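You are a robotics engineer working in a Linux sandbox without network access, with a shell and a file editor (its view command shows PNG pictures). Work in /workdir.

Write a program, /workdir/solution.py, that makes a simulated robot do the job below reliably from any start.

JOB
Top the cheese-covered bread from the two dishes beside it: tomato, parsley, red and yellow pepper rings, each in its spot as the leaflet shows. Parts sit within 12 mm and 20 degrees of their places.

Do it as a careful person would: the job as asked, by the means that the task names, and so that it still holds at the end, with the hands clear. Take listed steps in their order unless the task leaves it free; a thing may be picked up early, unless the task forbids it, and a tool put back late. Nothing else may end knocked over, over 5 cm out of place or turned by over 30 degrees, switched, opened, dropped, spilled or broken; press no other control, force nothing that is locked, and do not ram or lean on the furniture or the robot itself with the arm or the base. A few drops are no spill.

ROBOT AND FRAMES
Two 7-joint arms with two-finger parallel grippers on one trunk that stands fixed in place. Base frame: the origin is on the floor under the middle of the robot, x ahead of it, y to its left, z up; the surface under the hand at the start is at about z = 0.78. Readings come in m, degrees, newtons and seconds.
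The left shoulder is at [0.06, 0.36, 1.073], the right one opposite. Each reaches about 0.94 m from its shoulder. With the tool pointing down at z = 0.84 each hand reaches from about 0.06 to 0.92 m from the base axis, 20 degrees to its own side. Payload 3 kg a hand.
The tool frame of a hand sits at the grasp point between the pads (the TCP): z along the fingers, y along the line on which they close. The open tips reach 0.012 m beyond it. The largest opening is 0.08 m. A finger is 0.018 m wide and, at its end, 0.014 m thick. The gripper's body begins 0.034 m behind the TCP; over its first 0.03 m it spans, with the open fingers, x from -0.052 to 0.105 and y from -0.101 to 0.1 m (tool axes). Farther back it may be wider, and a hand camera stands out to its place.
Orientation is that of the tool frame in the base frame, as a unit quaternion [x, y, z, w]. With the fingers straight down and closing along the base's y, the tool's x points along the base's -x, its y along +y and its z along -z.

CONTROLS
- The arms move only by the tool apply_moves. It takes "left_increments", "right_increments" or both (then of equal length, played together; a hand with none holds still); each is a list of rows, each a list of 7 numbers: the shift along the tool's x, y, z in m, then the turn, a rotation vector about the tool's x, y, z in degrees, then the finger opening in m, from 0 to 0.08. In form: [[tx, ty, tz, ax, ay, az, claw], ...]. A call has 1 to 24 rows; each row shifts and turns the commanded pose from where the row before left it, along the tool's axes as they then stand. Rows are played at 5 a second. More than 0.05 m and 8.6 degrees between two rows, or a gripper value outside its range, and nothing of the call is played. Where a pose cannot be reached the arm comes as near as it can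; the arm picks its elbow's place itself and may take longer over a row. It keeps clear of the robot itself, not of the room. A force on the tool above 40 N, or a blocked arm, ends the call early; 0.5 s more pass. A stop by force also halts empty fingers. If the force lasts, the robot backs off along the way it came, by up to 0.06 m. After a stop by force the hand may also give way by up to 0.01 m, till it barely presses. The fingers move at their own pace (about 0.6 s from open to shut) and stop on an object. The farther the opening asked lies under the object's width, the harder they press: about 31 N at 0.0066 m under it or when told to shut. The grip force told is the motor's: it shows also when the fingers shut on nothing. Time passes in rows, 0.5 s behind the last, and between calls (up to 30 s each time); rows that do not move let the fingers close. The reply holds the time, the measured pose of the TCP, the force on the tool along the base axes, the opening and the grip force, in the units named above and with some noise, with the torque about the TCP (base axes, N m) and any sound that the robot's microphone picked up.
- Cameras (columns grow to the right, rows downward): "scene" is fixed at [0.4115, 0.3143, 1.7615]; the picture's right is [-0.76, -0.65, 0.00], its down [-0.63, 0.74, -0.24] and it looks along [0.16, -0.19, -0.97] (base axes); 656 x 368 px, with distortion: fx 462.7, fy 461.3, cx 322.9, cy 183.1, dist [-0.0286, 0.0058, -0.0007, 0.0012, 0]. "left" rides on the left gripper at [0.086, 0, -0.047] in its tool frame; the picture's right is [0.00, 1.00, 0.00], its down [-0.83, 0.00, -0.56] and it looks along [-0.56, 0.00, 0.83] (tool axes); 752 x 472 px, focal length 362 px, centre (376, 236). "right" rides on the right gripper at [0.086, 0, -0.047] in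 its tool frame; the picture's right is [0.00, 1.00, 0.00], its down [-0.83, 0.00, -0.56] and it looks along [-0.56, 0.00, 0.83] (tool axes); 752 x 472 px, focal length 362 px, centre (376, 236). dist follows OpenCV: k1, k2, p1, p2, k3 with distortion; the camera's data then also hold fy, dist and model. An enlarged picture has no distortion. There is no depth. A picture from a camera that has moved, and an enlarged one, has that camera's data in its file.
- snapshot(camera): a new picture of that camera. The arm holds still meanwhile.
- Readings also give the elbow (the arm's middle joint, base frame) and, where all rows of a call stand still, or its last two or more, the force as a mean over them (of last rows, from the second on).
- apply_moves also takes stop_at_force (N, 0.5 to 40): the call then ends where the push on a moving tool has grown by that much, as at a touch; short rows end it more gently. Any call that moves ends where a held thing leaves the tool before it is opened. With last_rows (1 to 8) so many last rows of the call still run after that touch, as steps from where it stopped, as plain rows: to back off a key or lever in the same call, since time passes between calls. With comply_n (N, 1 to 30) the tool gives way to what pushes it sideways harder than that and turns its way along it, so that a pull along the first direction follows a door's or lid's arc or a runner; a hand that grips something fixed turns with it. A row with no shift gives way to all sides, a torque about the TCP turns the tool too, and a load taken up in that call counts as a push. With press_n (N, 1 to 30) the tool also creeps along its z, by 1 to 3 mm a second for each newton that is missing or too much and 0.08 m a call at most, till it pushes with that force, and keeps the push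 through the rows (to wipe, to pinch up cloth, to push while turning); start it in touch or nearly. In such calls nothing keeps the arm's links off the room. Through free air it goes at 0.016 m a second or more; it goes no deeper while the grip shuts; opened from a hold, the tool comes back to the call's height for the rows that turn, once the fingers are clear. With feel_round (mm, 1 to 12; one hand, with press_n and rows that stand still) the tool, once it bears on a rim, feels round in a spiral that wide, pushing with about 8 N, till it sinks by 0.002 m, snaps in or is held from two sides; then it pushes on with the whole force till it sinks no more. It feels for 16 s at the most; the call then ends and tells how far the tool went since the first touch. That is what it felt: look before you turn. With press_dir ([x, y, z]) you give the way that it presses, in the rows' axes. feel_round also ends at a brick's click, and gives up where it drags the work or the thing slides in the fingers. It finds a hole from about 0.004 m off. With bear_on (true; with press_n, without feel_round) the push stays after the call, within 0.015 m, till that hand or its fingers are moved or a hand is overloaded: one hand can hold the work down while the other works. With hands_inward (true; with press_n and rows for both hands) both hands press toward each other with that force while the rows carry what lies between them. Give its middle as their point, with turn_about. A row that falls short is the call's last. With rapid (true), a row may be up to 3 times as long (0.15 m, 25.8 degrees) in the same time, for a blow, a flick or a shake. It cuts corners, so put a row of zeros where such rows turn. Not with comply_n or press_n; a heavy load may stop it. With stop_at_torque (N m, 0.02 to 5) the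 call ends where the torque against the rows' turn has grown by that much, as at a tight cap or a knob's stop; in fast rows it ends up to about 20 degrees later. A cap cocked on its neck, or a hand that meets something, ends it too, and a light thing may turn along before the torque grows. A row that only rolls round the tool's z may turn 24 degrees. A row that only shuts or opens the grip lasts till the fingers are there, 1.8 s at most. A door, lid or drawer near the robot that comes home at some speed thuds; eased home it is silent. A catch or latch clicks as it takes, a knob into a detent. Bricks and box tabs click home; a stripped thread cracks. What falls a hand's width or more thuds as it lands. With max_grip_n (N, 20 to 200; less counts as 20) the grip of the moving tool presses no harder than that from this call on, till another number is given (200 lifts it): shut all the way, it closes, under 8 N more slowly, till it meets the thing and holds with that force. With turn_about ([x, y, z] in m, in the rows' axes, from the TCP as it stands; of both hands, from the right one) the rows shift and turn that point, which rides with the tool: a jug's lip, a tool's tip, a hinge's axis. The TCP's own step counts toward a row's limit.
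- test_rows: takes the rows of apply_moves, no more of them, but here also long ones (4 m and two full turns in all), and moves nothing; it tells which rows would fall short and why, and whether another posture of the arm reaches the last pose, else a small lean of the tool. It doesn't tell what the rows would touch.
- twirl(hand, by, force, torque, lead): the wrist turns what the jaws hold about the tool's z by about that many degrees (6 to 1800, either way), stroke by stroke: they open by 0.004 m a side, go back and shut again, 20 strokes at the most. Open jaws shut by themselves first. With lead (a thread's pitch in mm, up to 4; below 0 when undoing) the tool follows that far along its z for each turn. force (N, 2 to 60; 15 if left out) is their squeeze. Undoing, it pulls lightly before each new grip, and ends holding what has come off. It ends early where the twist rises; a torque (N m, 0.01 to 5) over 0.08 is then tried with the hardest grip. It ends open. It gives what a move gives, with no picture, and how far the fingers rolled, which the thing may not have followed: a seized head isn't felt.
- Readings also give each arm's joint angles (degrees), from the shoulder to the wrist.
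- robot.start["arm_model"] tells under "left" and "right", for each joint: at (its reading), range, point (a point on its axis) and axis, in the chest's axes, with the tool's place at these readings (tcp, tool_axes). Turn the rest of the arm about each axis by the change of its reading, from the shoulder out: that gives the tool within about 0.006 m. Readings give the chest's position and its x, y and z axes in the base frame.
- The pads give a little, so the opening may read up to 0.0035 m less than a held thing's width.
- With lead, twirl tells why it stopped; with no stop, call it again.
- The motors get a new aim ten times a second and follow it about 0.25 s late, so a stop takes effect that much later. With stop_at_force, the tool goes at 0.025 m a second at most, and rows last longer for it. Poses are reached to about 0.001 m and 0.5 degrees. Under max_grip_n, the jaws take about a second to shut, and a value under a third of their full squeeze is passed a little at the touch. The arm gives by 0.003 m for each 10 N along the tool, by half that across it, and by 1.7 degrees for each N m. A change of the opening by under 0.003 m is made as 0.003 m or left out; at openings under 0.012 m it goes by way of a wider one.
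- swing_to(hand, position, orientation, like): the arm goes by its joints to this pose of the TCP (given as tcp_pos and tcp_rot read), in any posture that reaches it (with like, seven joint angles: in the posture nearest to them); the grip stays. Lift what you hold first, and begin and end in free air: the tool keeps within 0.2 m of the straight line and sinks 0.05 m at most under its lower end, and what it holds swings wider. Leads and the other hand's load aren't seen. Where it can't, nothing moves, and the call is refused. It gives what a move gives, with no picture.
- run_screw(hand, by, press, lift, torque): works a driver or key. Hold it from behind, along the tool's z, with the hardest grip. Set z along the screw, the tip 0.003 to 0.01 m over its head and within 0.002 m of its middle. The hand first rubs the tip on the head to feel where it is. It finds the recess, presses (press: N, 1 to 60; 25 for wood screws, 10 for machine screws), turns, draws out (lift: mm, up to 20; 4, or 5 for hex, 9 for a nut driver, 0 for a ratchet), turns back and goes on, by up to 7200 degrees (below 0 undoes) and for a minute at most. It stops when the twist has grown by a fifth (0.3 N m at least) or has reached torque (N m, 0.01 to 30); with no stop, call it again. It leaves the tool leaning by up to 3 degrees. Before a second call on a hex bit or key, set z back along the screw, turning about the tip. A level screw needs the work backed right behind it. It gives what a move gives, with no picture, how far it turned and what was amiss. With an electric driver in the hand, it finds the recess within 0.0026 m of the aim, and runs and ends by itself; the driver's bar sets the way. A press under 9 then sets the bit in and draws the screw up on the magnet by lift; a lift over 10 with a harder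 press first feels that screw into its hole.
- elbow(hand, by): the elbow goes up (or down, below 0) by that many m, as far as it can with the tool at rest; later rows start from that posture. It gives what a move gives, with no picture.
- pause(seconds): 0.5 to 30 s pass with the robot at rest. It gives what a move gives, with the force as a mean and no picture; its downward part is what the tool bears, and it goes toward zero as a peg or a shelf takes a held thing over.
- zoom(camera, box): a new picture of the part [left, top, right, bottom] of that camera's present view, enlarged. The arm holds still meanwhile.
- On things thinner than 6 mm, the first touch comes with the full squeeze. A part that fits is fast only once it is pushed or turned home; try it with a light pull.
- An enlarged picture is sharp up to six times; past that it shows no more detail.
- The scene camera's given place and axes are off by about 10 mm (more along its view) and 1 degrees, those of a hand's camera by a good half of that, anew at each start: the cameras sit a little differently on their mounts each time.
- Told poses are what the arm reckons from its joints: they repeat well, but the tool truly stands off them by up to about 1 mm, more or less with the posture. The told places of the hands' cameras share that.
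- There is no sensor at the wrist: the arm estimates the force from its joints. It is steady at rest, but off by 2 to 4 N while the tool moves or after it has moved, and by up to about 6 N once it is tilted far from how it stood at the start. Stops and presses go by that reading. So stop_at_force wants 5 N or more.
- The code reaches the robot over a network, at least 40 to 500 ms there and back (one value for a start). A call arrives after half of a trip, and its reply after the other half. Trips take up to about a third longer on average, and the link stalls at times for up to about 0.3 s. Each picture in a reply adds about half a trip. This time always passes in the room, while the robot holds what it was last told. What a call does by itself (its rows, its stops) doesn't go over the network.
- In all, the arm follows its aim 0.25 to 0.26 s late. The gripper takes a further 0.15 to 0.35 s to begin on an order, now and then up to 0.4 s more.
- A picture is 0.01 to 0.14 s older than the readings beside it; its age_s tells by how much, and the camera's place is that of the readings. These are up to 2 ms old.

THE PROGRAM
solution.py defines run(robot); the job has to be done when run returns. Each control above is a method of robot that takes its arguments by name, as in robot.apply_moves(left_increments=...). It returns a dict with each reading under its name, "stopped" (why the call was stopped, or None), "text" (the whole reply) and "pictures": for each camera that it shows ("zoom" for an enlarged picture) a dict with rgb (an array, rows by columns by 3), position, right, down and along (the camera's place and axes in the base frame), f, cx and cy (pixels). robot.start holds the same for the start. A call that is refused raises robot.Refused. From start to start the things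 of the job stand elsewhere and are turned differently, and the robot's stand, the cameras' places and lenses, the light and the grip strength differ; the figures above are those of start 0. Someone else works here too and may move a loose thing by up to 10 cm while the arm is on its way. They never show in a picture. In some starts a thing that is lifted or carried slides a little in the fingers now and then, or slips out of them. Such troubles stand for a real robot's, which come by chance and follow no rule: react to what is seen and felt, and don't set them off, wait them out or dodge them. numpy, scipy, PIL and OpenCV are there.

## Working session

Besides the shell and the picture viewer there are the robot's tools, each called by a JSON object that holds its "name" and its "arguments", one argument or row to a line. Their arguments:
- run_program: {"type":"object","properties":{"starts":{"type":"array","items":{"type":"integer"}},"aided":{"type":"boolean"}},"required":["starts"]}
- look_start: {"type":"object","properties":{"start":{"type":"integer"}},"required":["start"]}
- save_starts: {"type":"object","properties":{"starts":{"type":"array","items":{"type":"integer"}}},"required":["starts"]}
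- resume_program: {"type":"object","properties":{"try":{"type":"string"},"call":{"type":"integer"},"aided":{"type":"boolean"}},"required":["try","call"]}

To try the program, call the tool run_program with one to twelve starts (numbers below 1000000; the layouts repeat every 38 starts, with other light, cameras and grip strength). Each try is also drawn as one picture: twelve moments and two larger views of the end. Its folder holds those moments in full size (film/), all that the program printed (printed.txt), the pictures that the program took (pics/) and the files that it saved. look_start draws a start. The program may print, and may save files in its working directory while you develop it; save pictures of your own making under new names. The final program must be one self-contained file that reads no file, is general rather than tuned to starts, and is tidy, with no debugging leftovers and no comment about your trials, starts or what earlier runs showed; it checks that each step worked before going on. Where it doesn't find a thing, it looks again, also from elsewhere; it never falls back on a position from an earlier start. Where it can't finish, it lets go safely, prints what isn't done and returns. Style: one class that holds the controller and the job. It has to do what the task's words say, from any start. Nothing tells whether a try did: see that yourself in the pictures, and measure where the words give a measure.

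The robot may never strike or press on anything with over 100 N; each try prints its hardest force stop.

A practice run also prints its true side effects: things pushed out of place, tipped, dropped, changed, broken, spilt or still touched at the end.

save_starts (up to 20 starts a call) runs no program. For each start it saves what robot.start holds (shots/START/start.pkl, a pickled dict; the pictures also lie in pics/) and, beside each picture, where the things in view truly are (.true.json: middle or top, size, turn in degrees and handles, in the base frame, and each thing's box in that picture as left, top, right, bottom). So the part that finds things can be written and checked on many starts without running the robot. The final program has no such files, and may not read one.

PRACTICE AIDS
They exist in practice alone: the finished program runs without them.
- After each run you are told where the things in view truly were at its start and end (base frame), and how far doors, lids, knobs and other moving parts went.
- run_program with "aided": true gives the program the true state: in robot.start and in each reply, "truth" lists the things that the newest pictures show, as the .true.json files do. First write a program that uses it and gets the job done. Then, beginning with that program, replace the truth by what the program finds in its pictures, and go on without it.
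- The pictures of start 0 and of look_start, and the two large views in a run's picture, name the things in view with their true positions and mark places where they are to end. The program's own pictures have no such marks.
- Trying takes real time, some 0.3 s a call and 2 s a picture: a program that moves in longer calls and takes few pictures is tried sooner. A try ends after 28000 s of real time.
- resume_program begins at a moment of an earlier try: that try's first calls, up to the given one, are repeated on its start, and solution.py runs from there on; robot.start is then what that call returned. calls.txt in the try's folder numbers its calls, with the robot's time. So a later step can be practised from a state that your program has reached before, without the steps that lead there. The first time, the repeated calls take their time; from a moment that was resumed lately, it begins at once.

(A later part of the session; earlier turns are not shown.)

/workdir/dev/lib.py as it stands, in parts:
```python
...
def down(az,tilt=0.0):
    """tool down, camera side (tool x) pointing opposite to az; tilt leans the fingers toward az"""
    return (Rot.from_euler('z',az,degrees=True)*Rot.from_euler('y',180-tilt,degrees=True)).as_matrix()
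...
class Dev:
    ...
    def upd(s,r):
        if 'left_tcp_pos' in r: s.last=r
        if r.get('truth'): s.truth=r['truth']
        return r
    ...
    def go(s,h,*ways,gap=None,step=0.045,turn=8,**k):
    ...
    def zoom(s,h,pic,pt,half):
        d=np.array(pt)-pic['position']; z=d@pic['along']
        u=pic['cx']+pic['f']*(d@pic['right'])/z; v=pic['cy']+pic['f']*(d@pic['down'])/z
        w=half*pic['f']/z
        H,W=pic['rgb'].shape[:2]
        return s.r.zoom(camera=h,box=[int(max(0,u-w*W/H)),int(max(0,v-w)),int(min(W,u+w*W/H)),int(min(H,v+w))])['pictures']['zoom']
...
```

{"name": "run_program", "arguments": {
  "starts": [0,7,14,16],
  "aided": true
}}

```text
start 0: the program ran to its end; ended at 1039 s after 784 calls; force stops 0; side effects: pz red0 broken; pz red1 broken; pz yellow0 broken; picture: runs/013_start0/film.png
truly, at the start (base frame, m): red pepper ring middle [0.736, 0.318, 0.788], turned -104.0 degrees; red pepper ring middle [0.785, 0.249, 0.788], turned 142.0 degrees; yellow pepper ring middle [0.77, 0.2, 0.788], turned 98.0 degrees; yellow pepper ring middle [0.719, 0.272, 0.788], turned -33.0 degrees; curly parsley tuft middle [0.395, -0.031, 0.791], turned -85.0 degrees; curly parsley tuft middle [0.316, -0.104, 0.791], turned -143.0 degrees; curly parsley tuft middle [0.449, -0.084, 0.791], turned -175.0 degrees; curly parsley tuft middle [0.371, -0.155, 0.791], turned 111.0 degrees; cherry tomato slice middle [0.409, -0.117, 0.788], turned -156.0 degrees; pizza leaflet middle [0.674, -0.186, 0.913], turned -134.0 degrees; cheese-covered bread middle [0.549, 0.073, 0.805], turned -135.0 degrees; small pizza board middle [0.549, 0.073, 0.788], turned -135.0 degrees; green pepper ring middle [0.703, 0.22, 0.788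], turned -155.0 degrees; square pepper dish middle [0.754, 0.258, 0.785], turned -108.0 degrees; square garnish dish middle [0.383, -0.094, 0.785], turned -136.0 degrees; green pepper ring middle [0.804, 0.296, 0.788], turned 154.0 degrees
truly, at the end (base frame, m): red pepper ring middle [0.736, 0.318, 0.788], turned -105.0 degrees; red pepper ring middle [0.785, 0.25, 0.788], turned 142.0 degrees; yellow pepper ring middle [0.768, 0.201, 0.788], turned 96.0 degrees; yellow pepper ring middle [0.719, 0.272, 0.788], turned -33.0 degrees; curly parsley tuft middle [0.395, -0.03, 0.791], turned -85.0 degrees; curly parsley tuft middle [0.317, -0.104, 0.791], turned -143.0 degrees; curly parsley tuft middle [0.449, -0.084, 0.791], turned -175.0 degrees; curly parsley tuft middle [0.371, -0.155, 0.791], turned 111.0 degrees; cherry tomato slice middle [0.408, -0.119, 0.788], turned -146.0 degrees; square pepper dish middle [0.754, 0.258, 0.785], turned -108.0 degrees; green pepper ring middle [0.703, 0.22, 0.788], turned -155.0 degrees; green pepper ring middle [0.804, 0.296, 0.788], turned 154.0 degrees; sweetcorn bowl middle [0.989, 0.205, 0.799], turned -135.0 degrees; bread slice middle [0.919, 0.034, 0.813]; serving board middle [0.969, 0.029, 0.788], turned -105.0 degrees; bread slice middle [0.945, 0.034, 0.8]

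start 7: the program ran to its end; ended at 1061 s after 784 calls; force stops 0; side effects: pz red0 broken; pz yellow0 broken; picture: runs/013_start7/film.png
truly, at the start (base frame, m): red pepper ring middle [0.76, 0.247, 0.788], turned -140.0 degrees; red pepper ring middle [0.76, 0.163, 0.788], turned 107.0 degrees; yellow pepper ring middle [0.719, 0.131, 0.788], turned 62.0 degrees; yellow pepper ring middle [0.718, 0.219, 0.788], turned -68.0 degrees; curly parsley tuft middle [0.408, -0.122, 0.791], turned -89.0 degrees; curly parsley tuft middle [0.324, -0.189, 0.791], turned -147.0 degrees; curly parsley tuft middle [0.458, -0.178, 0.791], turned -179.0 degrees; curly parsley tuft middle [0.375, -0.243, 0.791], turned 107.0 degrees; cherry tomato slice middle [0.415, -0.208, 0.788], turned -161.0 degrees; pizza leaflet middle [0.654, -0.277, 0.913], turned -134.0 degrees; green pepper ring middle [0.675, 0.186, 0.788], turned 170.0 degrees; square pepper dish middle [0.74, 0.188, 0.785], turned -143.0 degrees; square garnish dish middle [0.391, -0.184, 0.785], turned -140.0 degrees; green pepper ring middle [0.802, 0.19, 0.788], turned 119.0 degrees; cheese-covered bread middle [0.549, 0.002, 0.805], turned -135.0 degrees; small pizza board middle [0.549, 0.002, 0.788], turned -135.0 degrees
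truly, at the end (base frame, m): red pepper ring middle [0.759, 0.246, 0.788], turned -141.0 degrees; red pepper ring middle [0.758, 0.164, 0.788], turned 105.0 degrees; yellow pepper ring middle [0.718, 0.132, 0.788], turned 61.0 degrees; yellow pepper ring middle [0.719, 0.219, 0.788], turned -68.0 degrees; curly parsley tuft middle [0.408, -0.122, 0.791], turned -89.0 degrees; curly parsley tuft middle [0.323, -0.189, 0.791], turned -147.0 degrees; curly parsley tuft middle [0.458, -0.178, 0.791], turned -179.0 degrees; curly parsley tuft middle [0.375, -0.243, 0.791], turned 107.0 degrees; cherry tomato slice middle [0.416, -0.206, 0.788], turned -169.0 degrees; square pepper dish middle [0.74, 0.188, 0.785], turned -143.0 degrees; green pepper ring middle [0.676, 0.186, 0.788], turned 170.0 degrees; green pepper ring middle [0.803, 0.19, 0.788], turned 119.0 degrees; cheese-covered bread middle [0.549, 0.002, 0.805], turned -135.0 degrees; small pizza board middle [0.549, 0.002, 0.788], turned -135.0 degrees; bread slice middle [0.919, -0.037, 0.813]; sweetcorn bowl middle [0.989, 0.134, 0.799], turned -135.0 degrees
short right 0.0032511536414017617 clock: 466.4
left_tcp_pos: [0.6027, 0.2825, 1.1014]
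left_tcp_rot: [0.001, 1.0, 0.0, 0.001]
left_ft_force: [0.0, 0.1, -0.9]
left_torque: [-0.02, 0.0, -0.05]
left_finger_gap: 0.08
left_grip_force: 0.2
left_joint angles: [5.5, -1.2, 2.6, 115.5, 0.1, 65.7, 8.0]
left_elbow: [0.1349, 0.349, 1.391]
right_t

start 14: the program ran to its end; ended at 1136 s after 784 calls; force stops 0; side effects: pz red0 broken; pz red1 broken; pz yellow0 broken; picture: runs/013_start14/film.png
truly, at the start (base frame, m): red pepper ring middle [0.781, 0.255, 0.788], turned -139.0 degrees; red pepper ring middle [0.783, 0.171, 0.788], turned 108.0 degrees; yellow pepper ring middle [0.742, 0.138, 0.788], turned 63.0 degrees; yellow pepper ring middle [0.74, 0.227, 0.788], turned -67.0 degrees; curly parsley tuft middle [0.451, -0.068, 0.791], turned -87.0 degrees; curly parsley tuft middle [0.37, -0.138, 0.791], turned -145.0 degrees; curly parsley tuft middle [0.503, -0.122, 0.791], turned -177.0 degrees; curly parsley tuft middle [0.424, -0.19, 0.791], turned 109.0 degrees; cherry tomato slice middle [0.462, -0.154, 0.788], turned -158.0 degrees; pizza leaflet middle [0.69, -0.243, 0.913], turned -137.0 degrees; green pepper ring middle [0.698, 0.193, 0.788], turned 171.0 degrees; square pepper dish middle [0.762, 0.196, 0.785], turned -142.0 degrees; cheese-covered bread middle [0.585, 0.038, 0.805], turned -135.0 degrees; square garnish dish middle [0.437, -0.13, 0.785], turned -138.0 degrees; small pizza board middle [0.585, 0.038, 0.788], turned -135.0 degrees; green pepper ring middle [0.825, 0.199, 0.788], turned 120.0 degrees
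truly, at the end (base frame, m): red pepper ring middle [0.782, 0.254, 0.788], turned -140.0 degrees; red pepper ring middle [0.783, 0.17, 0.788], turned 107.0 degrees; yellow pepper ring middle [0.742, 0.138, 0.788], turned 61.0 degrees; yellow pepper ring middle [0.74, 0.227, 0.788], turned -67.0 degrees; curly parsley tuft middle [0.451, -0.067, 0.791], turned -87.0 degrees; curly parsley tuft middle [0.371, -0.138, 0.791], turned -144.0 degrees; curly parsley tuft middle [0.504, -0.122, 0.791], turned -177.0 degrees; curly parsley tuft middle [0.424, -0.19, 0.791], turned 109.0 degrees; cherry tomato slice middle [0.46, -0.156, 0.788], turned -174.0 degrees; square pepper dish middle [0.762, 0.196, 0.785], turned -142.0 degrees; green pepper ring middle [0.698, 0.193, 0.788], turned 171.0 degrees; green pepper ring middle [0.825, 0.199, 0.788], turned 120.0 degrees; cheese-covered bread middle [0.585, 0.038, 0.805], turned -135.0 degrees; small pizza board middle [0.585, 0.038, 0.788], turned -135.0 degrees; bread slice middle [0.955, -0.001, 0.813]; serving board middle [1.004, -0.006, 0.788], turned -105.0 degrees
short right 0.002140093455903278 clock: 504.4
left_tcp_pos: [0.56, 0.3065, 1.0647]
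left_tcp_rot: [-0.001, 1.0, 0.0, 0.0]
left_ft_force: [0.0, -0.6, -0.2]
left_torque: [0.0, 0.07, 0.03]
left_finger_gap: 0.0799
left_grip_force: 0.2
left_joint angles: [2.6, -7.1, 3.4, 127.8, 0.5, 59.4, 5.8]
left_elbow: [0.1019, 0.353, 1.397]
right_tcp

start 16: the program ran to its end; ended at 1201 s after 784 calls; force stops 0; side effects: pz red0 broken; pz red1 broken; pz yellow0 broken; pz tomato broken; picture: runs/013_start16/film.png
truly, at the start (base frame, m): red pepper ring middle [0.756, 0.277, 0.788], turned -111.0 degrees; red pepper ring middle [0.797, 0.203, 0.788], turned 135.0 degrees; yellow pepper ring middle [0.776, 0.156, 0.788], turned 91.0 degrees; yellow pepper ring middle [0.734, 0.233, 0.788], turned -40.0 degrees; curly parsley tuft middle [0.421, -0.049, 0.791], turned -82.0 degrees; curly parsley tuft middle [0.346, -0.126, 0.791], turned -140.0 degrees; curly parsley tuft middle [0.478, -0.098, 0.791], turned -172.0 degrees; curly parsley tuft middle [0.404, -0.173, 0.791], turned 114.0 degrees; cherry tomato slice middle [0.44, -0.134, 0.788], turned -153.0 degrees; pizza leaflet middle [0.655, -0.229, 0.913], turned -134.0 degrees; square garnish dish middle [0.412, -0.112, 0.785], turned -133.0 degrees; green pepper ring middle [0.712, 0.183, 0.788], turned -162.0 degrees; cheese-covered bread middle [0.585, 0.038, 0.805], turned -135.0 degrees; small pizza board middle [0.585, 0.038, 0.788], turned -135.0 degrees; square pepper dish middle [0.767, 0.216, 0.785], turned -114.0 degrees; green pepper ring middle [0.821, 0.248, 0.788], turned 147.0 degrees
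truly, at the end (base frame, m): red pepper ring middle [0.757, 0.276, 0.788], turned -112.0 degrees; red pepper ring middle [0.796, 0.203, 0.788], turned 135.0 degrees; yellow pepper ring middle [0.775, 0.157, 0.788], turned 90.0 degrees; yellow pepper ring middle [0.734, 0.233, 0.788], turned -40.0 degrees; curly parsley tuft middle [0.422, -0.049, 0.791], turned -82.0 degrees; curly parsley tuft middle [0.347, -0.126, 0.791], turned -140.0 degrees; curly parsley tuft middle [0.478, -0.098, 0.791], turned -172.0 degrees; curly parsley tuft middle [0.404, -0.173, 0.791], turned 114.0 degrees; cherry tomato slice middle [0.441, -0.133, 0.788], turned -151.0 degrees; square pepper dish middle [0.767, 0.216, 0.785], turned -114.0 degrees; green pepper ring middle [0.712, 0.183, 0.788], turned -162.0 degrees; green pepper ring middle [0.821, 0.248, 0.788], turned 147.0 degrees; cheese-covered bread middle [0.585, 0.038, 0.805], turned -135.0 degrees; small pizza board middle [0.585, 0.038, 0.788], turned -135.0 degrees; bread slice middle [0.955, -0.001, 0.813]; sweetcorn bowl middle [1.025, 0.17, 0.799], turned -135.0 degrees
short right 0.0022912878474779003 clock: 521.9
left_tcp_pos: [0.5358, 0.2483, 1.1236]
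left_tcp_rot: [-0.001, 1.0, -0.001, 0.0]
left_ft_force: [-1.1, 0.8, -0.7]
left_torque: [-0.04, -0.26, -0.14]
left_finger_gap: 0.08
left_grip_force: 0.1
left_joint angles: [6.9, -12.2, 5.8, 124.4, 1.4, 67.8, 12.2]
left_elbow: [0.0721, 0.35, 1.3989]
```

```bash
cd /workdir; cat > dev/gl.py <<'E'
import pickle,sys,glob
for d in sorted(glob.glob(sys.argv[1])):
    L=pickle.load(open(d+'/log.pkl','rb')); print('=====',d)
    for n in sys.argv[2:]:
        print('--',n); print(' | '.join('%.1f:%.1f@%.1f%s%s'%(a,r[0],r[1],'!' if r[2] else '','' if abs(r2[1]-r[1])<1.2 else '>%.1f@%.1f'%r2[:2])+('' if r3[1]<1 and not r3[2] else ' OPEN%.1f@%.1f'%r3[:2]) for m,a,r,r2,r3,t,g in L if m==n))
E
python3 dev/gl.py 'runs/013*' ringL ringD tomato
```

```text
===== runs/013_start0
-- ringL
30.5:30.8@2.3 | 30.5:25.1@13.8!>30.8@0.0 | 30.8:30.8@0.1 | 30.6:30.8@0.1 | 31.2:30.8@0.0 | 30.4:30.8@0.1 | 30.6:30.8@0.0 | 30.5:30.8@0.0 | 30.9:30.8@0.0 | 30.5:30.8@0.1 | 30.5:30.8@0.1 | 30.9:30.8@0.1 | 30.5:30.8@0.0 | 30.6:30.8@0.0 | 30.6:30.8@0.0 | 30.4:30.8@0.0 | 30.3:29.7@0.0 | 30.9:30.8@0.1 | 31.3:31.9@0.1 | 31.3:30.8@0.1 | 30.9:30.8@0.1 | 30.6:30.8@0.1 | 31.3:30.8@0.1 | 30.4:30.8@0.0 | 31.3:30.8@0.1 | 30.7:30.8@0.0 | 30.6:30.8@0.1 | 31.3:30.8@0.0 | 30.3:29.7@0.0 | 30.7:30.8@0.0 | 31.2:30.8@0.0 | 31.2:30.8@0.2 | 31.4:31.9@0.0 | 30.7:30.8@0.0 | 31.3:31.9@0.1 | 30.5:30.8@0.1 | 31.2:30.8@0.1 | 31.2:30.8@0.1 | 30.5:30.8@0.0 | 30.4:30.8@0.1
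-- ringD
27.2:29.2@7.8 | 27.3:28.9@7.2 | 28.0:29.4@4.9 | 28.2:28.9@10.6>28.1@0.0 | 27.4:27.3@0.0 | 27.2:27.3@0.0 | 27.5:27.3@0.0 | 27.5:27.3@0.2 | 28.1:28.1@0.1 | 27.2:27.3@0.1 | 28.0:28.1@0.0 | 28.0:28.1@0.1 | 28.1:28.1@0.0 | 27.1:27.3@0.0 | 28.2:28.1@0.1 | 27.3:27.3@0.0 | 27.5:27.3@0.1 | 27.9:28.1@0.0 | 27.8:28.1@0.1 | 27.0:27.3@0.0 | 27.9:28.1@0.1 | 28.0:28.1@0.0 | 28.1:28.1@0.1 | 27.2:27.3@0.1 | 27.8:28.1@0.0 | 27.4:27.3@0.0 | 27.1:27.3@0.2 | 27.8:28.1@0.1 | 27.5:27.3@0.1 | 27.9:28.1@0.1
-- tomato
28.1:28.6@1.1 | 27.9:28.1@2.0 | 28.6:28.1@1.5! | 29.2:29.4@0.8 | 28.6:28.6@1.3 | 28.9:28.9@1.7 | 29.2:29.2@0.6 | 28.3:28.6@1.3 | 29.0:28.9@0.3! | 29.2:29.4@1.1 | 27.9:28.1@1.6 | 29.2:29.2@1.3! | 28.6:28.1@1.5! | 28.4:28.4@1.4! | 28.6:28.9@1.0 | 28.2:28.4@2.4 | 29.0:23.0@11.2!>29.2@0.2 | 28.5:28.4@0.7 | 28.2:27.8@0.0 | 28.4:28.4@0.7 | 29.6:29.4@0.1 | 28.3:28.6@0.3 | 28.0:28.6@0.2 | 28.6:28.6@0.0 | 28.1:28.6@0.0 | 28.9:28.6@0.1 | 29.3:29.4@0.1 | 29.4:29.4@0.0 | 28.0:28.6@0.1 | 28.3:28.6@0.1 | 28.7:28.6@0.0 | 29.0:28.6@0.0 | 28.0:28.6@0.1 | 29.3:29.4@0.1 | 28.5:28.6@0.0 | 29.0:28.6@0.0 | 29.6:29.4@0.0 | 29.3:29.4@0.1 | 28.2:28.6@0.0 | 28.5:28.6@0.1
===== runs/013_start14
-- ringL
31.2:31.4@1.0 | 31.0:30.2@4.3 | 30.7:30.9@2.0 | 30.9:30.2@4.0 | 30.7:31.2@0.1 | 31.3:31.2@0.1 | 30.5:30.2@0.0 | 31.2:31.2@0.0 | 31.1:31.2@0.1 | 30.4:30.2@0.0 | 30.7:31.2@0.1 | 31.3:31.2@0.1 | 30.3:30.2@0.1 | 31.1:31.2@0.2 | 30.3:30.2@0.1 | 30.5:30.2@0.1 | 30.6:30.2@0.1 | 30.9:31.2@0.0 | 30.5:30.2@0.1 | 31.3:31.2@0.2 | 30.9:31.2@0.0 | 30.9:31.2@0.0 | 30.5:30.2@0.0 | 30.8:31.2@0.1 | 30.9:31.2@0.1 | 31.4:31.2@0.0 | 30.4:30.2@0.1 | 31.3:31.2@0.1 | 30.4:30.2@0.2 | 30.4:30.2@0.1 | 30.4:30.2@0.2 | 31.1:31.2@0.1 | 30.7:31.2@0.0 | 30.6:30.2@0.1 | 30.3:30.2@0.0 | 31.2:31.2@0.1 | 31.1:31.2@0.1 | 30.9:31.2@0.0 |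 30.7:31.2@0.1 | 30.8:31.2@0.1
-- ringD
28.0:22.7@14.0!>28.1@0.1 | 28.0:28.1@0.1 | 27.1:27.2@0.0 | 27.4:27.2@0.0 | 27.8:28.1@0.0 | 28.3:28.1@0.1 | 27.5:27.2@0.1 | 28.3:28.1@0.1 | 27.9:28.1@0.1 | 28.1:28.1@0.0 | 28.1:28.1@0.0 | 27.7:28.1@0.1 | 27.6:27.2@0.1 | 27.3:27.2@0.1 | 27.3:27.2@0.0 | 28.2:28.1@0.2 | 27.8:28.1@0.1 | 27.1:27.2@0.1 | 28.0:28.1@0.0 | 28.1:28.1@0.1 | 27.2:27.2@0.1 | 28.0:28.1@0.0 | 28.0:28.1@0.0 | 27.1:27.2@0.2 | 27.2:27.2@0.1 | 27.8:28.1@0.1 | 27.3:27.2@0.0 | 27.5:27.2@0.2 | 27.6:27.2@0.0 | 28.3:28.1@0.1
-- tomato
29.0:29.1@1.1 | 29.5:29.3@0.2! | 28.3:27.6@0.8! | 29.4:28.1@1.3 | 28.5:28.6@1.3! | 29.6:28.1@1.8! | 29.6:28.6@3.1 | 28.7:27.9@1.3! | 29.1:29.3@1.3 | 29.1:22.8@10.6!>28.8@0.5 | 28.4:29.5@0.1 | 29.3:29.5@0.1 | 28.1:26.3@1.0 | 28.4:28.4@0.1 | 28.3:28.6@1.1 | 29.5:29.5@0.1 | 29.1:28.7@0.7 | 29.2:28.8@0.2 | 28.8:29.0@0.4 | 29.6:30.0@0.0 | 29.3:29.0@0.3 | 28.6:29.0@0.1 | 28.2:28.1@0.8 | 28.5:28.3@0.7 | 28.9:29.3@0.2 | 28.9:29.3@0.1 | 29.5:29.3@0.0 | 28.1:26.3@1.7>29.3@0.0 | 28.4:28.4@0.4 | 27.9:27.6@0.9! | 28.5:28.8@0.2 | 29.1:28.8@0.4 | 29.2:29.0@0.4 | 28.8:29.0@0.3 | 27.9:26.2@1.7 | 29.1:29.3@0.0 | 28.7:28.3@0.5 | 28.1:26.3@2.5>29.3@0.1 | 29.4:29.3@0.1 | 29.0:29.3@0.0
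===== runs/013_start16
-- ringL
31.3:31.5@1.2 | 31.2:30.2@4.2 | 31.1:30.2@4.5 | 31.3:31.5@1.1 | 30.6:31.0@2.6 | 31.1:31.5@0.8 | 31.0:30.2@4.8 | 31.2:31.5@1.9 | 30.4:30.0@6.0! | 31.0:31.2@1.9 | 31.0:30.2@4.4 | 30.5:30.7@2.5 | 30.5:30.0@5.3 | 30.8:30.2@4.5 | 30.5:30.7@2.5 | 30.9:31.2@1.6 | 30.4:31.0@2.5 | 30.3:30.7@2.5 | 31.1:31.0@1.6! | 30.3:30.7@2.3 | 30.5:30.0@5.0 | 31.0:30.0@5.7 | 31.3:31.5@1.4 | 30.7:31.0@1.9 | 30.4:30.7@2.7 | 30.5:30.0@5.5 | 31.2:31.5@1.7 | 30.9:30.2@4.6 | 30.4:31.0@1.7 | 31.0:31.2@1.7 | 30.5:31.0@2.8 | 30.7:30.0@5.3 | 30.8:30.2@4.7 | 31.2:31.5@1.1 | 30.3:30.2@5.3! | 31.0:31.8@2.6>31.0@0.0 | 30.5:30.0@0.0 | 30.9:31.0@0.0 | 30.4:30.0@0.0 | 31.0:31.0@0.1
-- ringD
27.1:29.0@7.2 | 28.0:29.5@5.5 | 28.3:29.7@4.6 | 27.8:29.3@6.0 | 27.9:29.0@7.6 | 28.3:29.3@5.6 | 27.7:29.0@6.6 | 27.4:29.0@7.1 | 28.0:29.3@5.1 | 27.9:29.0@8.2>28.0@0.0 | 27.8:28.0@0.0 | 27.3:27.0@0.1 | 28.0:28.0@0.1 | 27.7:28.0@0.2 | 27.1:27.0@0.1 | 27.3:27.0@0.1 | 27.5:28.0@0.1 | 27.1:27.0@0.1 | 28.2:28.0@0.0 | 27.5:28.0@0.2 | 28.2:28.0@0.1 | 28.1:28.0@0.0 | 27.7:28.0@0.1 | 27.5:28.0@0.2 | 27.4:27.0@0.1 | 27.3:27.0@0.1 | 27.7:28.0@0.1 | 27.5:28.0@0.0 | 27.9:28.0@0.1 | 27.3:27.0@0.1
-- tomato
28.4:27.8@1.0!>27.8@2.2 | 28.6:26.0@4.2!>28.5@1.8 | 28.3:26.0@2.9!>28.3@1.0 | 28.4:28.5@1.2 | 29.4:27.5@2.2>30.5@0.1 | 28.9:28.8@0.7! | 28.2:28.0@1.7 | 29.2:29.3@0.1 | 28.9:27.5@1.8 | 28.4:28.8@0.9 | 29.4:27.8@1.6 | 28.4:27.0@1.8! | 29.5:29.3@0.8 | 27.9:26.7@2.3! | 29.2:29.0@0.9 | 29.5:27.8@1.3>30.7@0.1 | 29.0:29.0@1.4! | 28.2:28.3@1.6! | 28.8:28.5@0.8! | 28.9:28.8@0.5! | 28.7:29.0@1.0 | 28.0:28.3@1.1 | 28.0:25.7@3.8!>28.3@1.1 | 28.5:28.5@0.9 | 28.2:27.0@2.3! | 28.7:21.5@10.2!>28.8@0.1 | 27.8:27.8@0.1 | 29.0:28.8@0.1 | 28.9:28.8@0.0 | 29.0:28.8@0.1 | 29.4:29.7@0.0 | 28.7:28.8@0.1 | 28.8:28.8@0.1 | 27.8:27.8@0.1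 | 28.4:28.8@0.1 | 28.3:27.8@0.1 | 27.9:27.8@0.0 | 27.9:27.8@0.1 | 29.1:28.8@0.0 | 28.6:28.8@0.0
===== runs/013_start7
-- ringL
30.6:30.8@3.2 | 30.4:29.6@18.1>30.6@0.1 | 30.3:30.6@0.0 | 31.2:31.6@0.1 | 31.3:31.6@0.1 | 30.4:30.6@0.1 | 31.3:31.6@0.1 | 30.8:30.6@0.0 | 31.2:31.6@0.0 | 31.3:31.6@0.1 | 31.2:31.6@0.1 | 31.2:31.6@0.0 | 30.4:30.6@0.1 | 30.8:30.6@0.1 | 30.9:30.6@0.0 | 30.4:30.6@0.0 | 30.4:30.6@0.1 | 30.8:30.6@0.0 | 30.5:30.6@0.1 | 31.2:31.6@0.1 | 30.8:30.6@0.0 | 30.7:30.6@0.1 | 30.8:30.6@0.1 | 30.5:30.6@0.0 | 31.1:31.6@0.0 | 30.6:30.6@0.0 | 30.7:30.6@0.0 | 30.7:30.6@0.1 | 31.0:30.6@0.0 | 31.3:31.6@0.0 | 30.4:30.6@0.1 | 31.1:31.6@0.2 | 30.8:30.6@0.1 | 30.8:30.6@0.1 | 30.8:30.6@0.1 | 31.4:31.6@0.1 | 31.3:31.6@0.1 | 30.9:30.6@0.1 | 30.8:30.6@0.1 | 30.8:30.6@0.1
-- ringD
27.2:29.6@8.0 | 28.1:29.8@5.9 | 27.6:29.6@7.1 | 28.0:30.0@5.0 | 27.9:29.8@5.6 | 27.6:29.6@6.4 | 27.1:29.6@7.0 | 28.2:30.2@4.6 | 28.3:30.0@4.9 | 27.3:29.6@7.1 | 27.0:29.6@7.2 | 27.7:29.6@6.2 | 27.3:29.6@6.8 | 27.1:29.6@6.6 | 27.1:29.6@7.3 | 27.2:29.6@7.0 | 28.1:30.0@4.9 | 27.1:29.6@6.7 | 27.7:29.6@6.3 | 27.6:29.8@6.2 | 27.4:29.6@6.3 | 27.5:29.8@6.3 | 27.4:29.6@6.5 | 28.2:30.0@4.8 | 28.3:30.2@4.7 | 27.1:29.6@7.0 | 27.1:29.6@7.6 | 27.3:29.6@6.7 | 28.2:30.0@5.9 | 27.8:29.8@6.1
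-- tomato
28.2:28.6@2.0 | 29.2:29.6@1.0 | 28.1:28.4@2.9>28.0@1.6 | 28.7:28.4@1.9! | 28.6:29.2@1.0 | 27.9:28.8@2.4>28.4@0.5 | 29.5:29.8@0.7 | 29.3:27.6@2.8!>29.2@0.0 | 28.8:29.2@0.7 | 29.0:29.6@0.7 | 29.3:29.6@0.3 | 28.2:27.6@10.3>28.2@0.8 | 29.5:29.4@0.4 | 27.9:28.0@1.2 | 29.2:29.2@0.2 | 27.9:27.2@15.7>27.8@0.9 | 27.9:28.2@1.0 | 28.6:28.4@0.7 | 28.9:29.4@0.2 | 29.5:29.4@0.0 | 29.2:29.4@0.1 | 29.2:29.4@0.0 | 29.2:29.4@0.2 | 28.9:28.8@0.2 | 28.3:28.6@0.1>25.0@12.5 | 28.8:28.6@0.6 | 28.8:28.8@0.0 | 28.6:29.0@0.2 | 29.1:29.2@0.2 | 29.1:29.2@0.0 | 28.7:29.2@0.1 | 29.2:29.2@0.2 | 28.0:24.0@12.2>28.6@0.7 | 28.6:28.8@0.4 | 28.8:28.8@0.2 | 28.6:28.8@0.0 | 28.1:28.2@1.1 | 28.9:29.4@0.1 | 29.0:29.4@0.0 | 29.5:29.4@0.0
```

```bash
cd /workdir; python3 - <<'E'
import pickle,glob
for d in sorted(glob.glob('runs/013*')):
    L=pickle.load(open(d+'/log.pkl','rb')); print('=====',d)
    for n in ('scan','tuftL','tuftD'):
        rows=[x for x in L if x[0]==n]
        if n=='scan': rows.sort(key=lambda x:x[1])
        print('--',n); print(' | '.join('%.1f:%.1f@%.1f%s%s'%(a,r[0],r[1],'!' if r[2] else '','' if abs(r2[1]-r[1])<1.2 else '>%.1f@%.1f'%r2[:2])+('' if r3[1]<1 and not r3[2] else ' OPEN%.1f@%.1f'%r3[:2]) for m,a,r,r2,r3,t,g in rows))
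E
```

```text
===== runs/013_start0
-- scan
11.8:14.3@11.7 | 11.9:14.3@11.1 | 12.0:14.6@11.3 | 12.0:14.6@11.1 | 12.1:14.3@11.4 | 12.2:14.3@11.2 | 12.2:14.6@11.0 | 12.2:14.6@11.6 | 12.3:14.6@10.6 | 12.3:14.6@8.2 | 12.5:14.6@10.4 | 12.7:14.6@8.1 | 12.8:14.6@8.0 | 13.0:14.6@8.8 | 13.2:14.9@5.4 | 13.3:14.9@5.7 | 13.3:14.9@6.2 | 13.3:14.9@6.5 | 13.5:15.1@5.4 | 13.5:15.1@4.8 | 13.5:14.9@5.4 | 13.6:14.9@6.1 | 13.6:15.1@5.4 | 13.7:15.1@4.8 | 13.8:15.1@4.6 | 14.0:15.1@3.7 | 14.0:15.1@4.5 | 14.2:15.1@3.8 | 14.4:13.8@31.6! | 14.5:15.1@3.5 | 14.5:15.4@2.4 | 14.6:14.0@30.6 | 14.6:15.4@3.6>15.1@2.3 | 14.6:14.3@30.4 | 14.7:15.4@2.5 | 14.7:15.4@2.1 | 14.7:13.8@29.6!>13.8@25.2 | 14.9:14.3@30.9 | 15.1:13.8@28.0! | 15.1:15.7@2.2 | 15.2:15.7@2.1 | 15.2:15.4@1.1 | 15.2:15.7@1.4 | 15.4:14.9@5.7 | 15.4:15.9@1.8 | 15.5:15.9@1.8 | 15.6:15.9@1.6 | 15.7:15.7@1.9 | 15.7:16.2@0.8 | 15.8:16.2@0.7 | 16.0:16.2@0.5 | 16.0:16.2@0.8 | 16.0:16.2@1.0 | 16.3:16.5@0.1 | 16.3:16.2@0.2 | 16.3:16.5@0.0 | 16.3:16.2@0.1 | 16.4:16.5@0.2 | 16.4:17.0@0.1 | 16.4:16.2@0.1 | 16.5:16.7@0.0 | 16.6:16.7@0.2 | 16.6:16.5@0.0 | 16.7:17.0@0.1 | 16.7:17.0@0.1 | 16.8:17.0@0.0 | 16.9:17.0@0.1 | 16.9:17.0@0.1 | 16.9:16.7@0.1 | 16.9:17.0@0.0
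-- tuftL
22.3:22.7@0.8 | 22.1:22.4@2.0 | 22.5:22.7@1.2 | 21.6:19.7@23.8! | 21.5:19.7@23.7 | 21.9:21.9@0.5 | 22.0:22.1@0.6 | 21.8:22.1@0.5 | 22.0:22.4@0.3 | 22.3:22.4@0.1 | 21.8:21.9@1.5 | 22.4:22.7@0.1 | 21.7:22.1@0.6 | 21.4:21.6@1.8 | 21.8:21.9@1.0 | 21.9:22.1@0.3 | 22.0:22.4@0.4 | 22.2:22.4@0.4 | 22.5:22.4@0.0 | 22.2:22.4@0.1 | 21.8:22.4@0.1 | 21.6:21.9@1.8 | 22.3:22.7@0.1 | 22.3:22.1@0.8 | 22.0:22.1@0.6 | 21.4:21.9@1.8 | 21.6:19.7@23.7 | 22.2:22.7@0.0 | 22.0:21.9@1.0 | 21.6:21.1@6.5 | 22.3:22.1@1.0 | 21.4:21.9@1.9 | 22.3:21.9@0.5 | 21.5:21.6@2.4 | 21.8:21.9@0.9 | 21.5:21.1@5.7 | 22.0:22.1@0.2 | 21.8:21.1@5.0 | 21.7:22.1@0.3 | 21.7:21.9@2.1
-- tuftD
18.7:21.1@11.1 | 19.2:21.3@8.6 | 18.7:21.1@11.4 | 18.2:21.1@11.7 | 18.1:21.1@10.9 | 18.1:20.8@14.2 | 18.3:21.1@11.7 | 18.1:20.8@14.0 | 18.3:21.1@11.6 | 19.1:21.3@8.7 | 18.4:21.1@11.6 | 19.2:21.3@8.5 | 18.1:20.8@14.2 | 19.1:21.3@8.8 | 18.6:21.1@11.5 | 18.2:21.1@12.2 | 18.7:21.1@10.5 | 18.6:21.1@11.6 | 18.8:21.1@10.8 | 18.5:21.1@11.5 | 18.7:21.1@10.6 | 19.1:21.3@8.5 | 18.5:21.1@10.9 | 18.4:21.1@12.1 | 19.1:21.3@9.2 | 18.7:21.1@11.0 | 18.8:21.1@10.5 | 19.0:21.1@10.6 | 18.9:21.1@10.8 | 18.1:20.8@14.9
===== runs/013_start14
-- scan
11.6:14.1@16.2 | 11.7:14.1@16.0 | 11.8:14.1@15.6 | 11.8:14.1@13.1 | 11.9:14.1@15.7 | 12.0:14.1@15.3 | 12.0:14.1@15.4>14.1@13.2 | 12.0:14.1@12.9 | 12.1:14.3@12.8 | 12.2:14.3@12.1 | 12.2:14.3@12.9 | 12.3:14.3@12.4 | 12.5:14.3@12.1 | 12.5:14.3@12.2 | 12.6:14.4@10.3 | 12.7:14.4@10.2 | 12.7:14.4@9.8 | 12.8:14.6@8.5 | 12.9:14.4@10.1 | 13.0:14.6@8.3 | 13.0:14.6@9.1 | 13.0:14.6@8.5 | 13.1:14.6@8.5 | 13.1:14.6@9.1 | 13.2:14.6@9.4 | 13.2:14.6@9.6 | 13.2:14.6@8.8 | 13.3:14.6@9.2 | 13.5:14.4@13.0>14.6@6.8 | 13.5:14.8@5.3 | 13.5:14.7@6.7 | 13.5:14.6@13.1>14.6@6.9 | 13.6:14.8@5.2 | 13.6:14.7@6.1 | 13.7:14.8@5.2 | 13.8:14.7@6.1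 | 13.8:14.8@4.6 | 14.0:14.7@6.5 | 14.1:14.7@6.1>14.8@4.4 | 14.1:14.7@6.0 | 14.2:13.7@32.6! | 14.3:15.1@3.3 | 14.5:13.9@26.8! | 14.7:14.6@31.1>13.6@33.4 | 14.7:14.1@32.5>13.9@26.6 | 15.1:15.3@2.2 | 15.1:13.7@29.4 | 15.1:13.9@30.2 | 15.2:15.4@2.0 | 15.2:15.4@2.2 | 15.3:13.7@29.1 | 15.4:15.5@0.9 | 15.5:13.9@25.2 | 15.5:13.9@25.5 | 15.6:15.7@1.3 | 15.6:16.0@0.7 | 15.7:16.1@0.2 | 15.7:15.8@0.9 | 15.9:15.7@1.6 | 16.0:16.1@0.3 | 16.1:16.0@1.2 | 16.1:16.0@0.6 | 16.2:16.5@0.0 | 16.2:16.4@0.1 | 16.3:16.5@0.1 | 16.4:16.8@0.2 | 16.5:16.2@0.0 | 16.5:16.4@0.0 | 16.6:16.2@0.0 | 16.8:17.4@0.1
-- tuftL
22.1:21.6@5.8 | 22.4:22.8@0.5 | 21.7:18.9@23.9>21.8@0.1 | 21.7:21.8@0.0 | 21.8:21.8@0.1 | 21.9:21.8@0.1 | 21.7:21.8@0.0 | 21.5:21.8@0.0 | 22.4:21.8@0.1 | 21.6:21.8@0.1 | 22.5:23.0@0.1 | 22.1:21.8@0.1 | 21.4:21.8@0.0 | 21.6:21.8@0.1 | 21.9:21.8@0.1 | 21.5:21.8@0.1 | 21.4:21.8@0.0 | 22.1:21.8@0.1 | 21.7:21.8@0.1 | 22.4:21.8@0.1 | 22.5:23.0@0.1 | 22.4:21.8@0.1 | 22.4:21.8@0.1 | 21.6:21.8@0.1 | 22.2:21.8@0.0 | 21.5:21.8@0.2 | 22.1:21.8@0.1 | 21.3:21.1@1.5 | 21.7:22.3@0.0 | 22.2:22.3@0.1 | 22.3:22.3@0.1 | 21.8:22.3@0.1 | 22.0:22.3@0.0 | 22.3:22.3@0.0 | 22.4:22.3@0.1 | 21.8:22.3@0.1 | 21.9:22.3@0.0 | 21.7:21.3@0.5 | 22.4:22.4@0.0 | 21.9:22.4@0.0
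-- tuftD
18.8:20.9@11.8 | 19.1:20.9@11.8 | 18.1:20.4@13.5 | 18.8:20.4@11.7 | 19.0:20.9@9.1 | 18.9:20.4@12.0>20.6@9.7 | 19.0:20.9@9.5 | 18.1:20.3@14.7 | 18.9:20.6@10.4 | 18.4:20.6@10.5 | 18.2:20.4@13.1>20.3@14.4 | 18.2:20.3@13.1 | 18.5:20.6@10.9 | 18.7:20.4@12.7 | 19.1:20.6@10.2 | 18.2:20.3@14.5 | 18.1:20.2@14.9 | 18.0:20.2@13.7 | 18.2:20.2@13.3 | 19.0:20.4@10.0 | 18.5:20.2@12.6 | 18.5:20.4@11.2 | 18.6:20.4@11.6 | 19.1:20.4@9.5 | 18.0:20.3@12.5 | 18.6:20.4@11.8 | 19.1:20.4@9.6 | 18.4:20.3@12.8 | 18.8:20.4@10.4 | 18.2:20.2@13.5
===== runs/013_start16
-- scan
11.3:14.0@12.8 | 11.4:14.3@13.3 | 11.4:14.3@14.3 | 11.6:14.3@13.8 | 11.6:14.3@13.5 | 11.6:14.3@12.2 | 11.6:14.0@13.3 | 11.7:14.3@10.2 | 11.8:14.0@13.5 | 11.9:14.3@11.1 | 11.9:14.3@9.9 | 11.9:14.3@10.6 | 12.0:14.3@10.1 | 12.0:14.3@10.0 | 12.0:14.3@10.1 | 12.2:14.3@10.0 | 12.4:14.3@9.1 | 12.4:14.5@7.9 | 12.4:14.5@8.4 | 12.5:14.5@7.7 | 12.5:14.5@8.4 | 12.8:14.5@7.9 | 12.8:14.7@6.9 | 12.9:14.5@8.3 | 12.9:14.5@7.1 | 13.0:14.7@6.0 | 13.0:14.3@10.1 | 13.5:14.7@4.7 | 13.7:14.7@5.8 | 13.7:14.7@5.5 | 13.7:14.5@6.0 | 13.8:14.7@4.8 | 13.9:14.7@4.9 | 13.9:14.7@4.9 | 14.0:13.2@38.4! | 14.0:15.0@3.7 | 14.4:15.0@3.6 | 14.5:15.0@3.7 | 14.5:14.7@37.0!>15.0@3.3 | 14.6:15.2@2.8 | 14.6:15.0@3.4 | 14.7:14.3@31.7>13.5@28.7 | 14.7:15.2@1.8 | 14.7:15.2@2.8 | 14.8:15.2@2.1 | 14.8:15.2@3.2 | 14.9:13.5@33.6 | 14.9:13.2@33.0! | 15.0:13.5@33.9 | 15.2:13.5@33.4 | 15.2:15.8@2.2 | 15.3:15.5@1.8 | 15.3:15.8@1.3 | 15.3:15.5@0.9 | 15.4:15.5@1.5! | 15.5:15.5@0.9 | 15.5:15.5@1.2 | 15.5:15.5@2.3! | 15.6:15.5@1.3 | 15.6:15.8@0.6 | 15.7:15.5@1.4 | 15.8:16.3@0.0 | 15.8:16.0@0.8 | 15.9:15.8@0.6 | 15.9:16.0@0.3 | 16.1:16.3@0.2 | 16.2:16.3@0.2 | 16.3:16.3@0.0 | 16.3:16.0@0.1 | 16.4:16.3@0.1
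-- tuftL
22.1:22.5@2.0 | 21.4:22.0@3.1 | 21.8:21.5@7.6 | 21.8:22.2@2.9 | 21.7:21.5@7.1 | 22.3:22.7@1.4 | 21.4:18.0@23.4!>21.5@0.1 | 21.5:21.5@0.1 | 22.3:22.5@0.0 | 21.5:21.5@0.0 | 22.3:22.5@0.1 | 21.3:21.5@0.2 | 22.0:21.5@0.0 | 22.5:22.5@0.2 | 21.9:21.5@0.0 | 22.1:22.5@0.0 | 22.1:22.5@0.0 | 22.1:22.5@0.1 | 21.6:21.5@0.1 | 21.8:21.5@0.1 | 22.0:21.5@0.0 | 21.8:21.5@0.0 | 22.2:22.5@0.1 | 22.4:22.5@0.0 | 21.6:21.5@0.1 | 21.9:21.5@0.0 | 22.1:22.5@0.0 | 22.0:21.5@0.0 | 22.3:22.5@0.0 | 21.6:21.5@0.0 | 21.4:21.5@0.1 | 22.3:22.5@0.2 | 21.6:21.5@0.2 | 22.4:22.5@0.0 | 21.9:21.5@0.1 | 22.1:22.5@0.0 | 22.4:22.5@0.0 | 21.4:21.5@0.0 | 22.3:22.5@0.0 | 21.9:21.5@0.0
-- tuftD
18.3:21.0@11.4 | 18.9:21.0@10.5 | 18.9:21.0@10.6 | 18.4:21.0@10.9 | 18.3:21.0@11.5 | 18.7:21.0@10.7 | 18.8:21.0@10.5 | 18.8:21.0@10.9 | 18.8:21.0@11.0 | 19.0:21.0@10.3 | 18.2:21.0@11.2 | 18.3:21.0@11.4 | 18.8:21.0@10.4 | 19.2:21.3@8.4 | 19.1:21.0@10.5 | 18.6:21.0@10.7 | 19.0:21.3@9.1 | 18.4:21.0@10.7 | 18.8:21.0@10.4 | 18.2:20.8@14.1 | 18.7:21.0@11.2 | 18.9:21.0@10.4 | 18.2:21.0@10.8 | 18.8:21.0@10.1 | 18.6:21.0@11.0 | 18.8:21.0@9.9 | 18.6:21.0@9.7 | 18.9:21.0@10.2 | 19.1:21.3@8.8 | 19.1:21.3@7.9
===== runs/013_start7
-- scan
12.1:14.8@6.8 | 12.2:14.8@7.6 | 12.2:14.8@6.4 | 12.2:14.8@7.3 | 12.3:14.8@7.2 | 12.3:14.8@7.9 | 12.3:14.8@6.8 | 12.3:14.8@7.0 | 12.5:14.8@7.2 | 12.5:14.8@6.7 | 12.6:14.8@7.2 | 12.7:14.8@6.5 | 12.7:15.0@5.2 | 12.7:14.8@5.6 | 12.7:14.8@6.9 | 12.8:14.8@6.3 | 12.9:15.0@5.3 | 12.9:15.0@5.4 | 13.1:15.2@5.4 | 13.1:15.2@5.0 | 13.3:15.0@4.5 | 13.4:15.2@4.3 | 13.4:15.2@4.7 | 13.6:15.0@4.6 | 13.6:15.2@4.7 | 13.7:15.2@3.1 | 13.7:15.0@4.6 | 13.8:15.2@2.5 | 13.9:15.2@2.6 | 13.9:15.2@3.5 | 14.0:15.2@3.5 | 14.0:15.4@2.7 | 14.1:15.4@3.1 | 14.2:15.2@3.2 | 14.3:15.6@2.2 | 14.3:15.0@7.1>14.0@19.9 | 14.3:15.4@2.7 |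 14.3:15.6@2.2 | 14.5:14.4@19.7! | 14.6:15.6@1.6>15.2@2.9 | 14.6:15.2@2.5! | 14.7:15.6@2.9 | 14.8:15.6@2.2 | 14.9:14.0@20.2! | 14.9:14.4@20.3! | 14.9:16.0@2.0 | 15.0:15.6@1.4 | 15.1:14.0@18.5! | 15.1:15.2@7.1>14.0@19.9 | 15.2:16.0@2.1 | 15.3:16.0@1.7 | 15.4:14.0@18.2! | 15.4:14.2@16.8 | 15.5:16.0@1.1 | 15.5:16.0@1.2 | 15.7:16.0@1.5 | 15.8:16.0@0.0 | 16.3:16.2@0.1 | 16.4:16.0@0.0 | 16.6:16.0@0.0 | 16.6:16.8@0.1 | 16.6:16.6@0.2 | 16.8:17.0@0.1 | 16.9:16.8@0.1 | 16.9:17.2@0.0 | 16.9:17.2@0.0 | 16.9:16.8@0.1 | 17.0:17.0@0.1 | 17.2:17.4@0.1 | 17.2:16.8@0.0
-- tuftL
22.2:21.8@4.0 | 22.2:22.6@1.5 | 22.1:20.4@16.0! | 21.7:22.4@1.5 | 22.0:20.4@16.3! | 22.0:20.4@16.7 | 21.7:22.4@1.1 | 21.4:22.4@2.4 | 22.4:22.6@0.8 | 22.5:22.8@0.4 | 21.7:22.4@0.6 | 22.4:22.6@0.3 | 21.7:22.4@1.3 | 21.6:22.4@2.1 | 21.4:22.4@2.5 | 21.7:22.4@1.8 | 21.5:22.4@2.1 | 22.0:20.4@16.8 | 22.4:22.6@0.2 | 21.9:22.4@0.7 | 21.9:20.4@16.3 | 21.6:22.4@1.5 | 22.0:21.8@4.6 | 22.4:22.8@0.5 | 22.3:22.4@1.1 | 22.5:22.6@0.3 | 21.5:20.4@17.2! | 22.0:20.6@16.6 | 22.3:22.6@0.3 | 21.7:22.4@1.4 | 22.1:21.6@3.6 | 21.4:20.4@17.1! | 21.8:20.4@16.9 | 22.1:21.6@6.4 | 21.7:22.2@2.0 | 21.9:20.4@16.2 | 21.5:22.0@1.6 | 22.4:22.4@1.0 | 21.7:22.2@0.8 | 22.0:20.4@17.5>20.4@16.2
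-- tuftD
19.1:21.6@7.4 | 18.2:21.2@9.3 | 18.9:21.6@6.8 | 18.9:21.4@8.2 | 18.5:21.4@7.8 | 18.2:21.2@9.1 | 19.2:21.6@5.8 | 18.7:21.6@7.2 | 18.3:21.2@9.4 | 18.7:21.4@7.3 | 18.9:21.6@6.6 | 18.0:21.2@10.0 | 18.6:21.4@7.7 | 18.6:21.4@6.8 | 18.9:21.6@6.4 | 18.3:21.4@8.0 | 18.0:21.2@8.9 | 18.9:21.6@6.8 | 18.3:21.2@9.1 | 19.0:21.6@7.1 | 19.0:21.6@6.6 | 18.1:21.2@9.1 | 18.7:21.6@7.0 | 18.4:21.4@7.4 | 19.0:21.6@6.8 | 18.6:21.4@7.7 | 19.0:21.6@7.2 | 19.2:21.6@7.1 | 18.7:21.6@7.3 | 18.7:21.4@7.4
```

```bash
cd /workdir; cat dev/lib.py > solution.py; cat >> solution.py <<'E'
def run(robot):
    d=Dev(robot); T0=d.truth; rng=np.random.default_rng(int(abs(robot.start['left_tcp_pos'][0])*1e4))
    T=lambda n:[x for x in T0 if n in x['name']]
    B=T('covered')[0]; log=[]
    def ask(h,g):
        d.gap[h]=g/1000; return d.upd(robot.apply_moves(**{h+'_increments':[[0,0,0,0,0,0,g/1000]]}))
    for h in ('left','right'):
        r=ask(h,0); F=np.mean([d.upd(robot.pause(seconds=.5))[h+'_grip_force'] for k in range(3)]); print(h,'empty',r[h+'_finger_gap'],round(F,1)); ask(h,80)
    h='right'; x=T('tomato')[0]; az=B['yaw']+180
    f=lambda r:'%.1f@%.1f%s'%(r[h+'_finger_gap']*1000,r[h+'_grip_force'],'!' if r['stopped'] else '')
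    c=np.array(x['centre']); c[2]=0.784+0.014
    d.go(h,(c+[0,0,0.25],down(az)),(c+[0,0,0.04],down(az)),gap=0.039); d.go(h,(c,down(az)),step=0.01); d.go(h,(c,down(az)))
    a=rng.choice([22,23,24,25])
    for k in range(5):
        s='ask %.1f '%a+f(ask(h,a))
        for t in (.5,1,2): s+=' '+f(d.upd(robot.pause(seconds=t)))
        if k==0: d.upd(robot.zoom(camera=h,box=[276,300,476,426]))
        s+=' up '+f(d.go(h,(c+[0,0,0.02],down(az)),step=0.01))
        d.upd(robot.zoom(camera=h,box=[276,300,476,426])) if k==0 else None
        s+=' '+f(d.upd(robot.pause(seconds=5)))
        s+=' down '+f(d.go(h,(c+[0,0,0.0005],down(az)),step=0.01))
        ask(h,38); print(s)
    d.go(h,(c+[0,0,0.04],down(az)))
E
```

```text
(no output)
```

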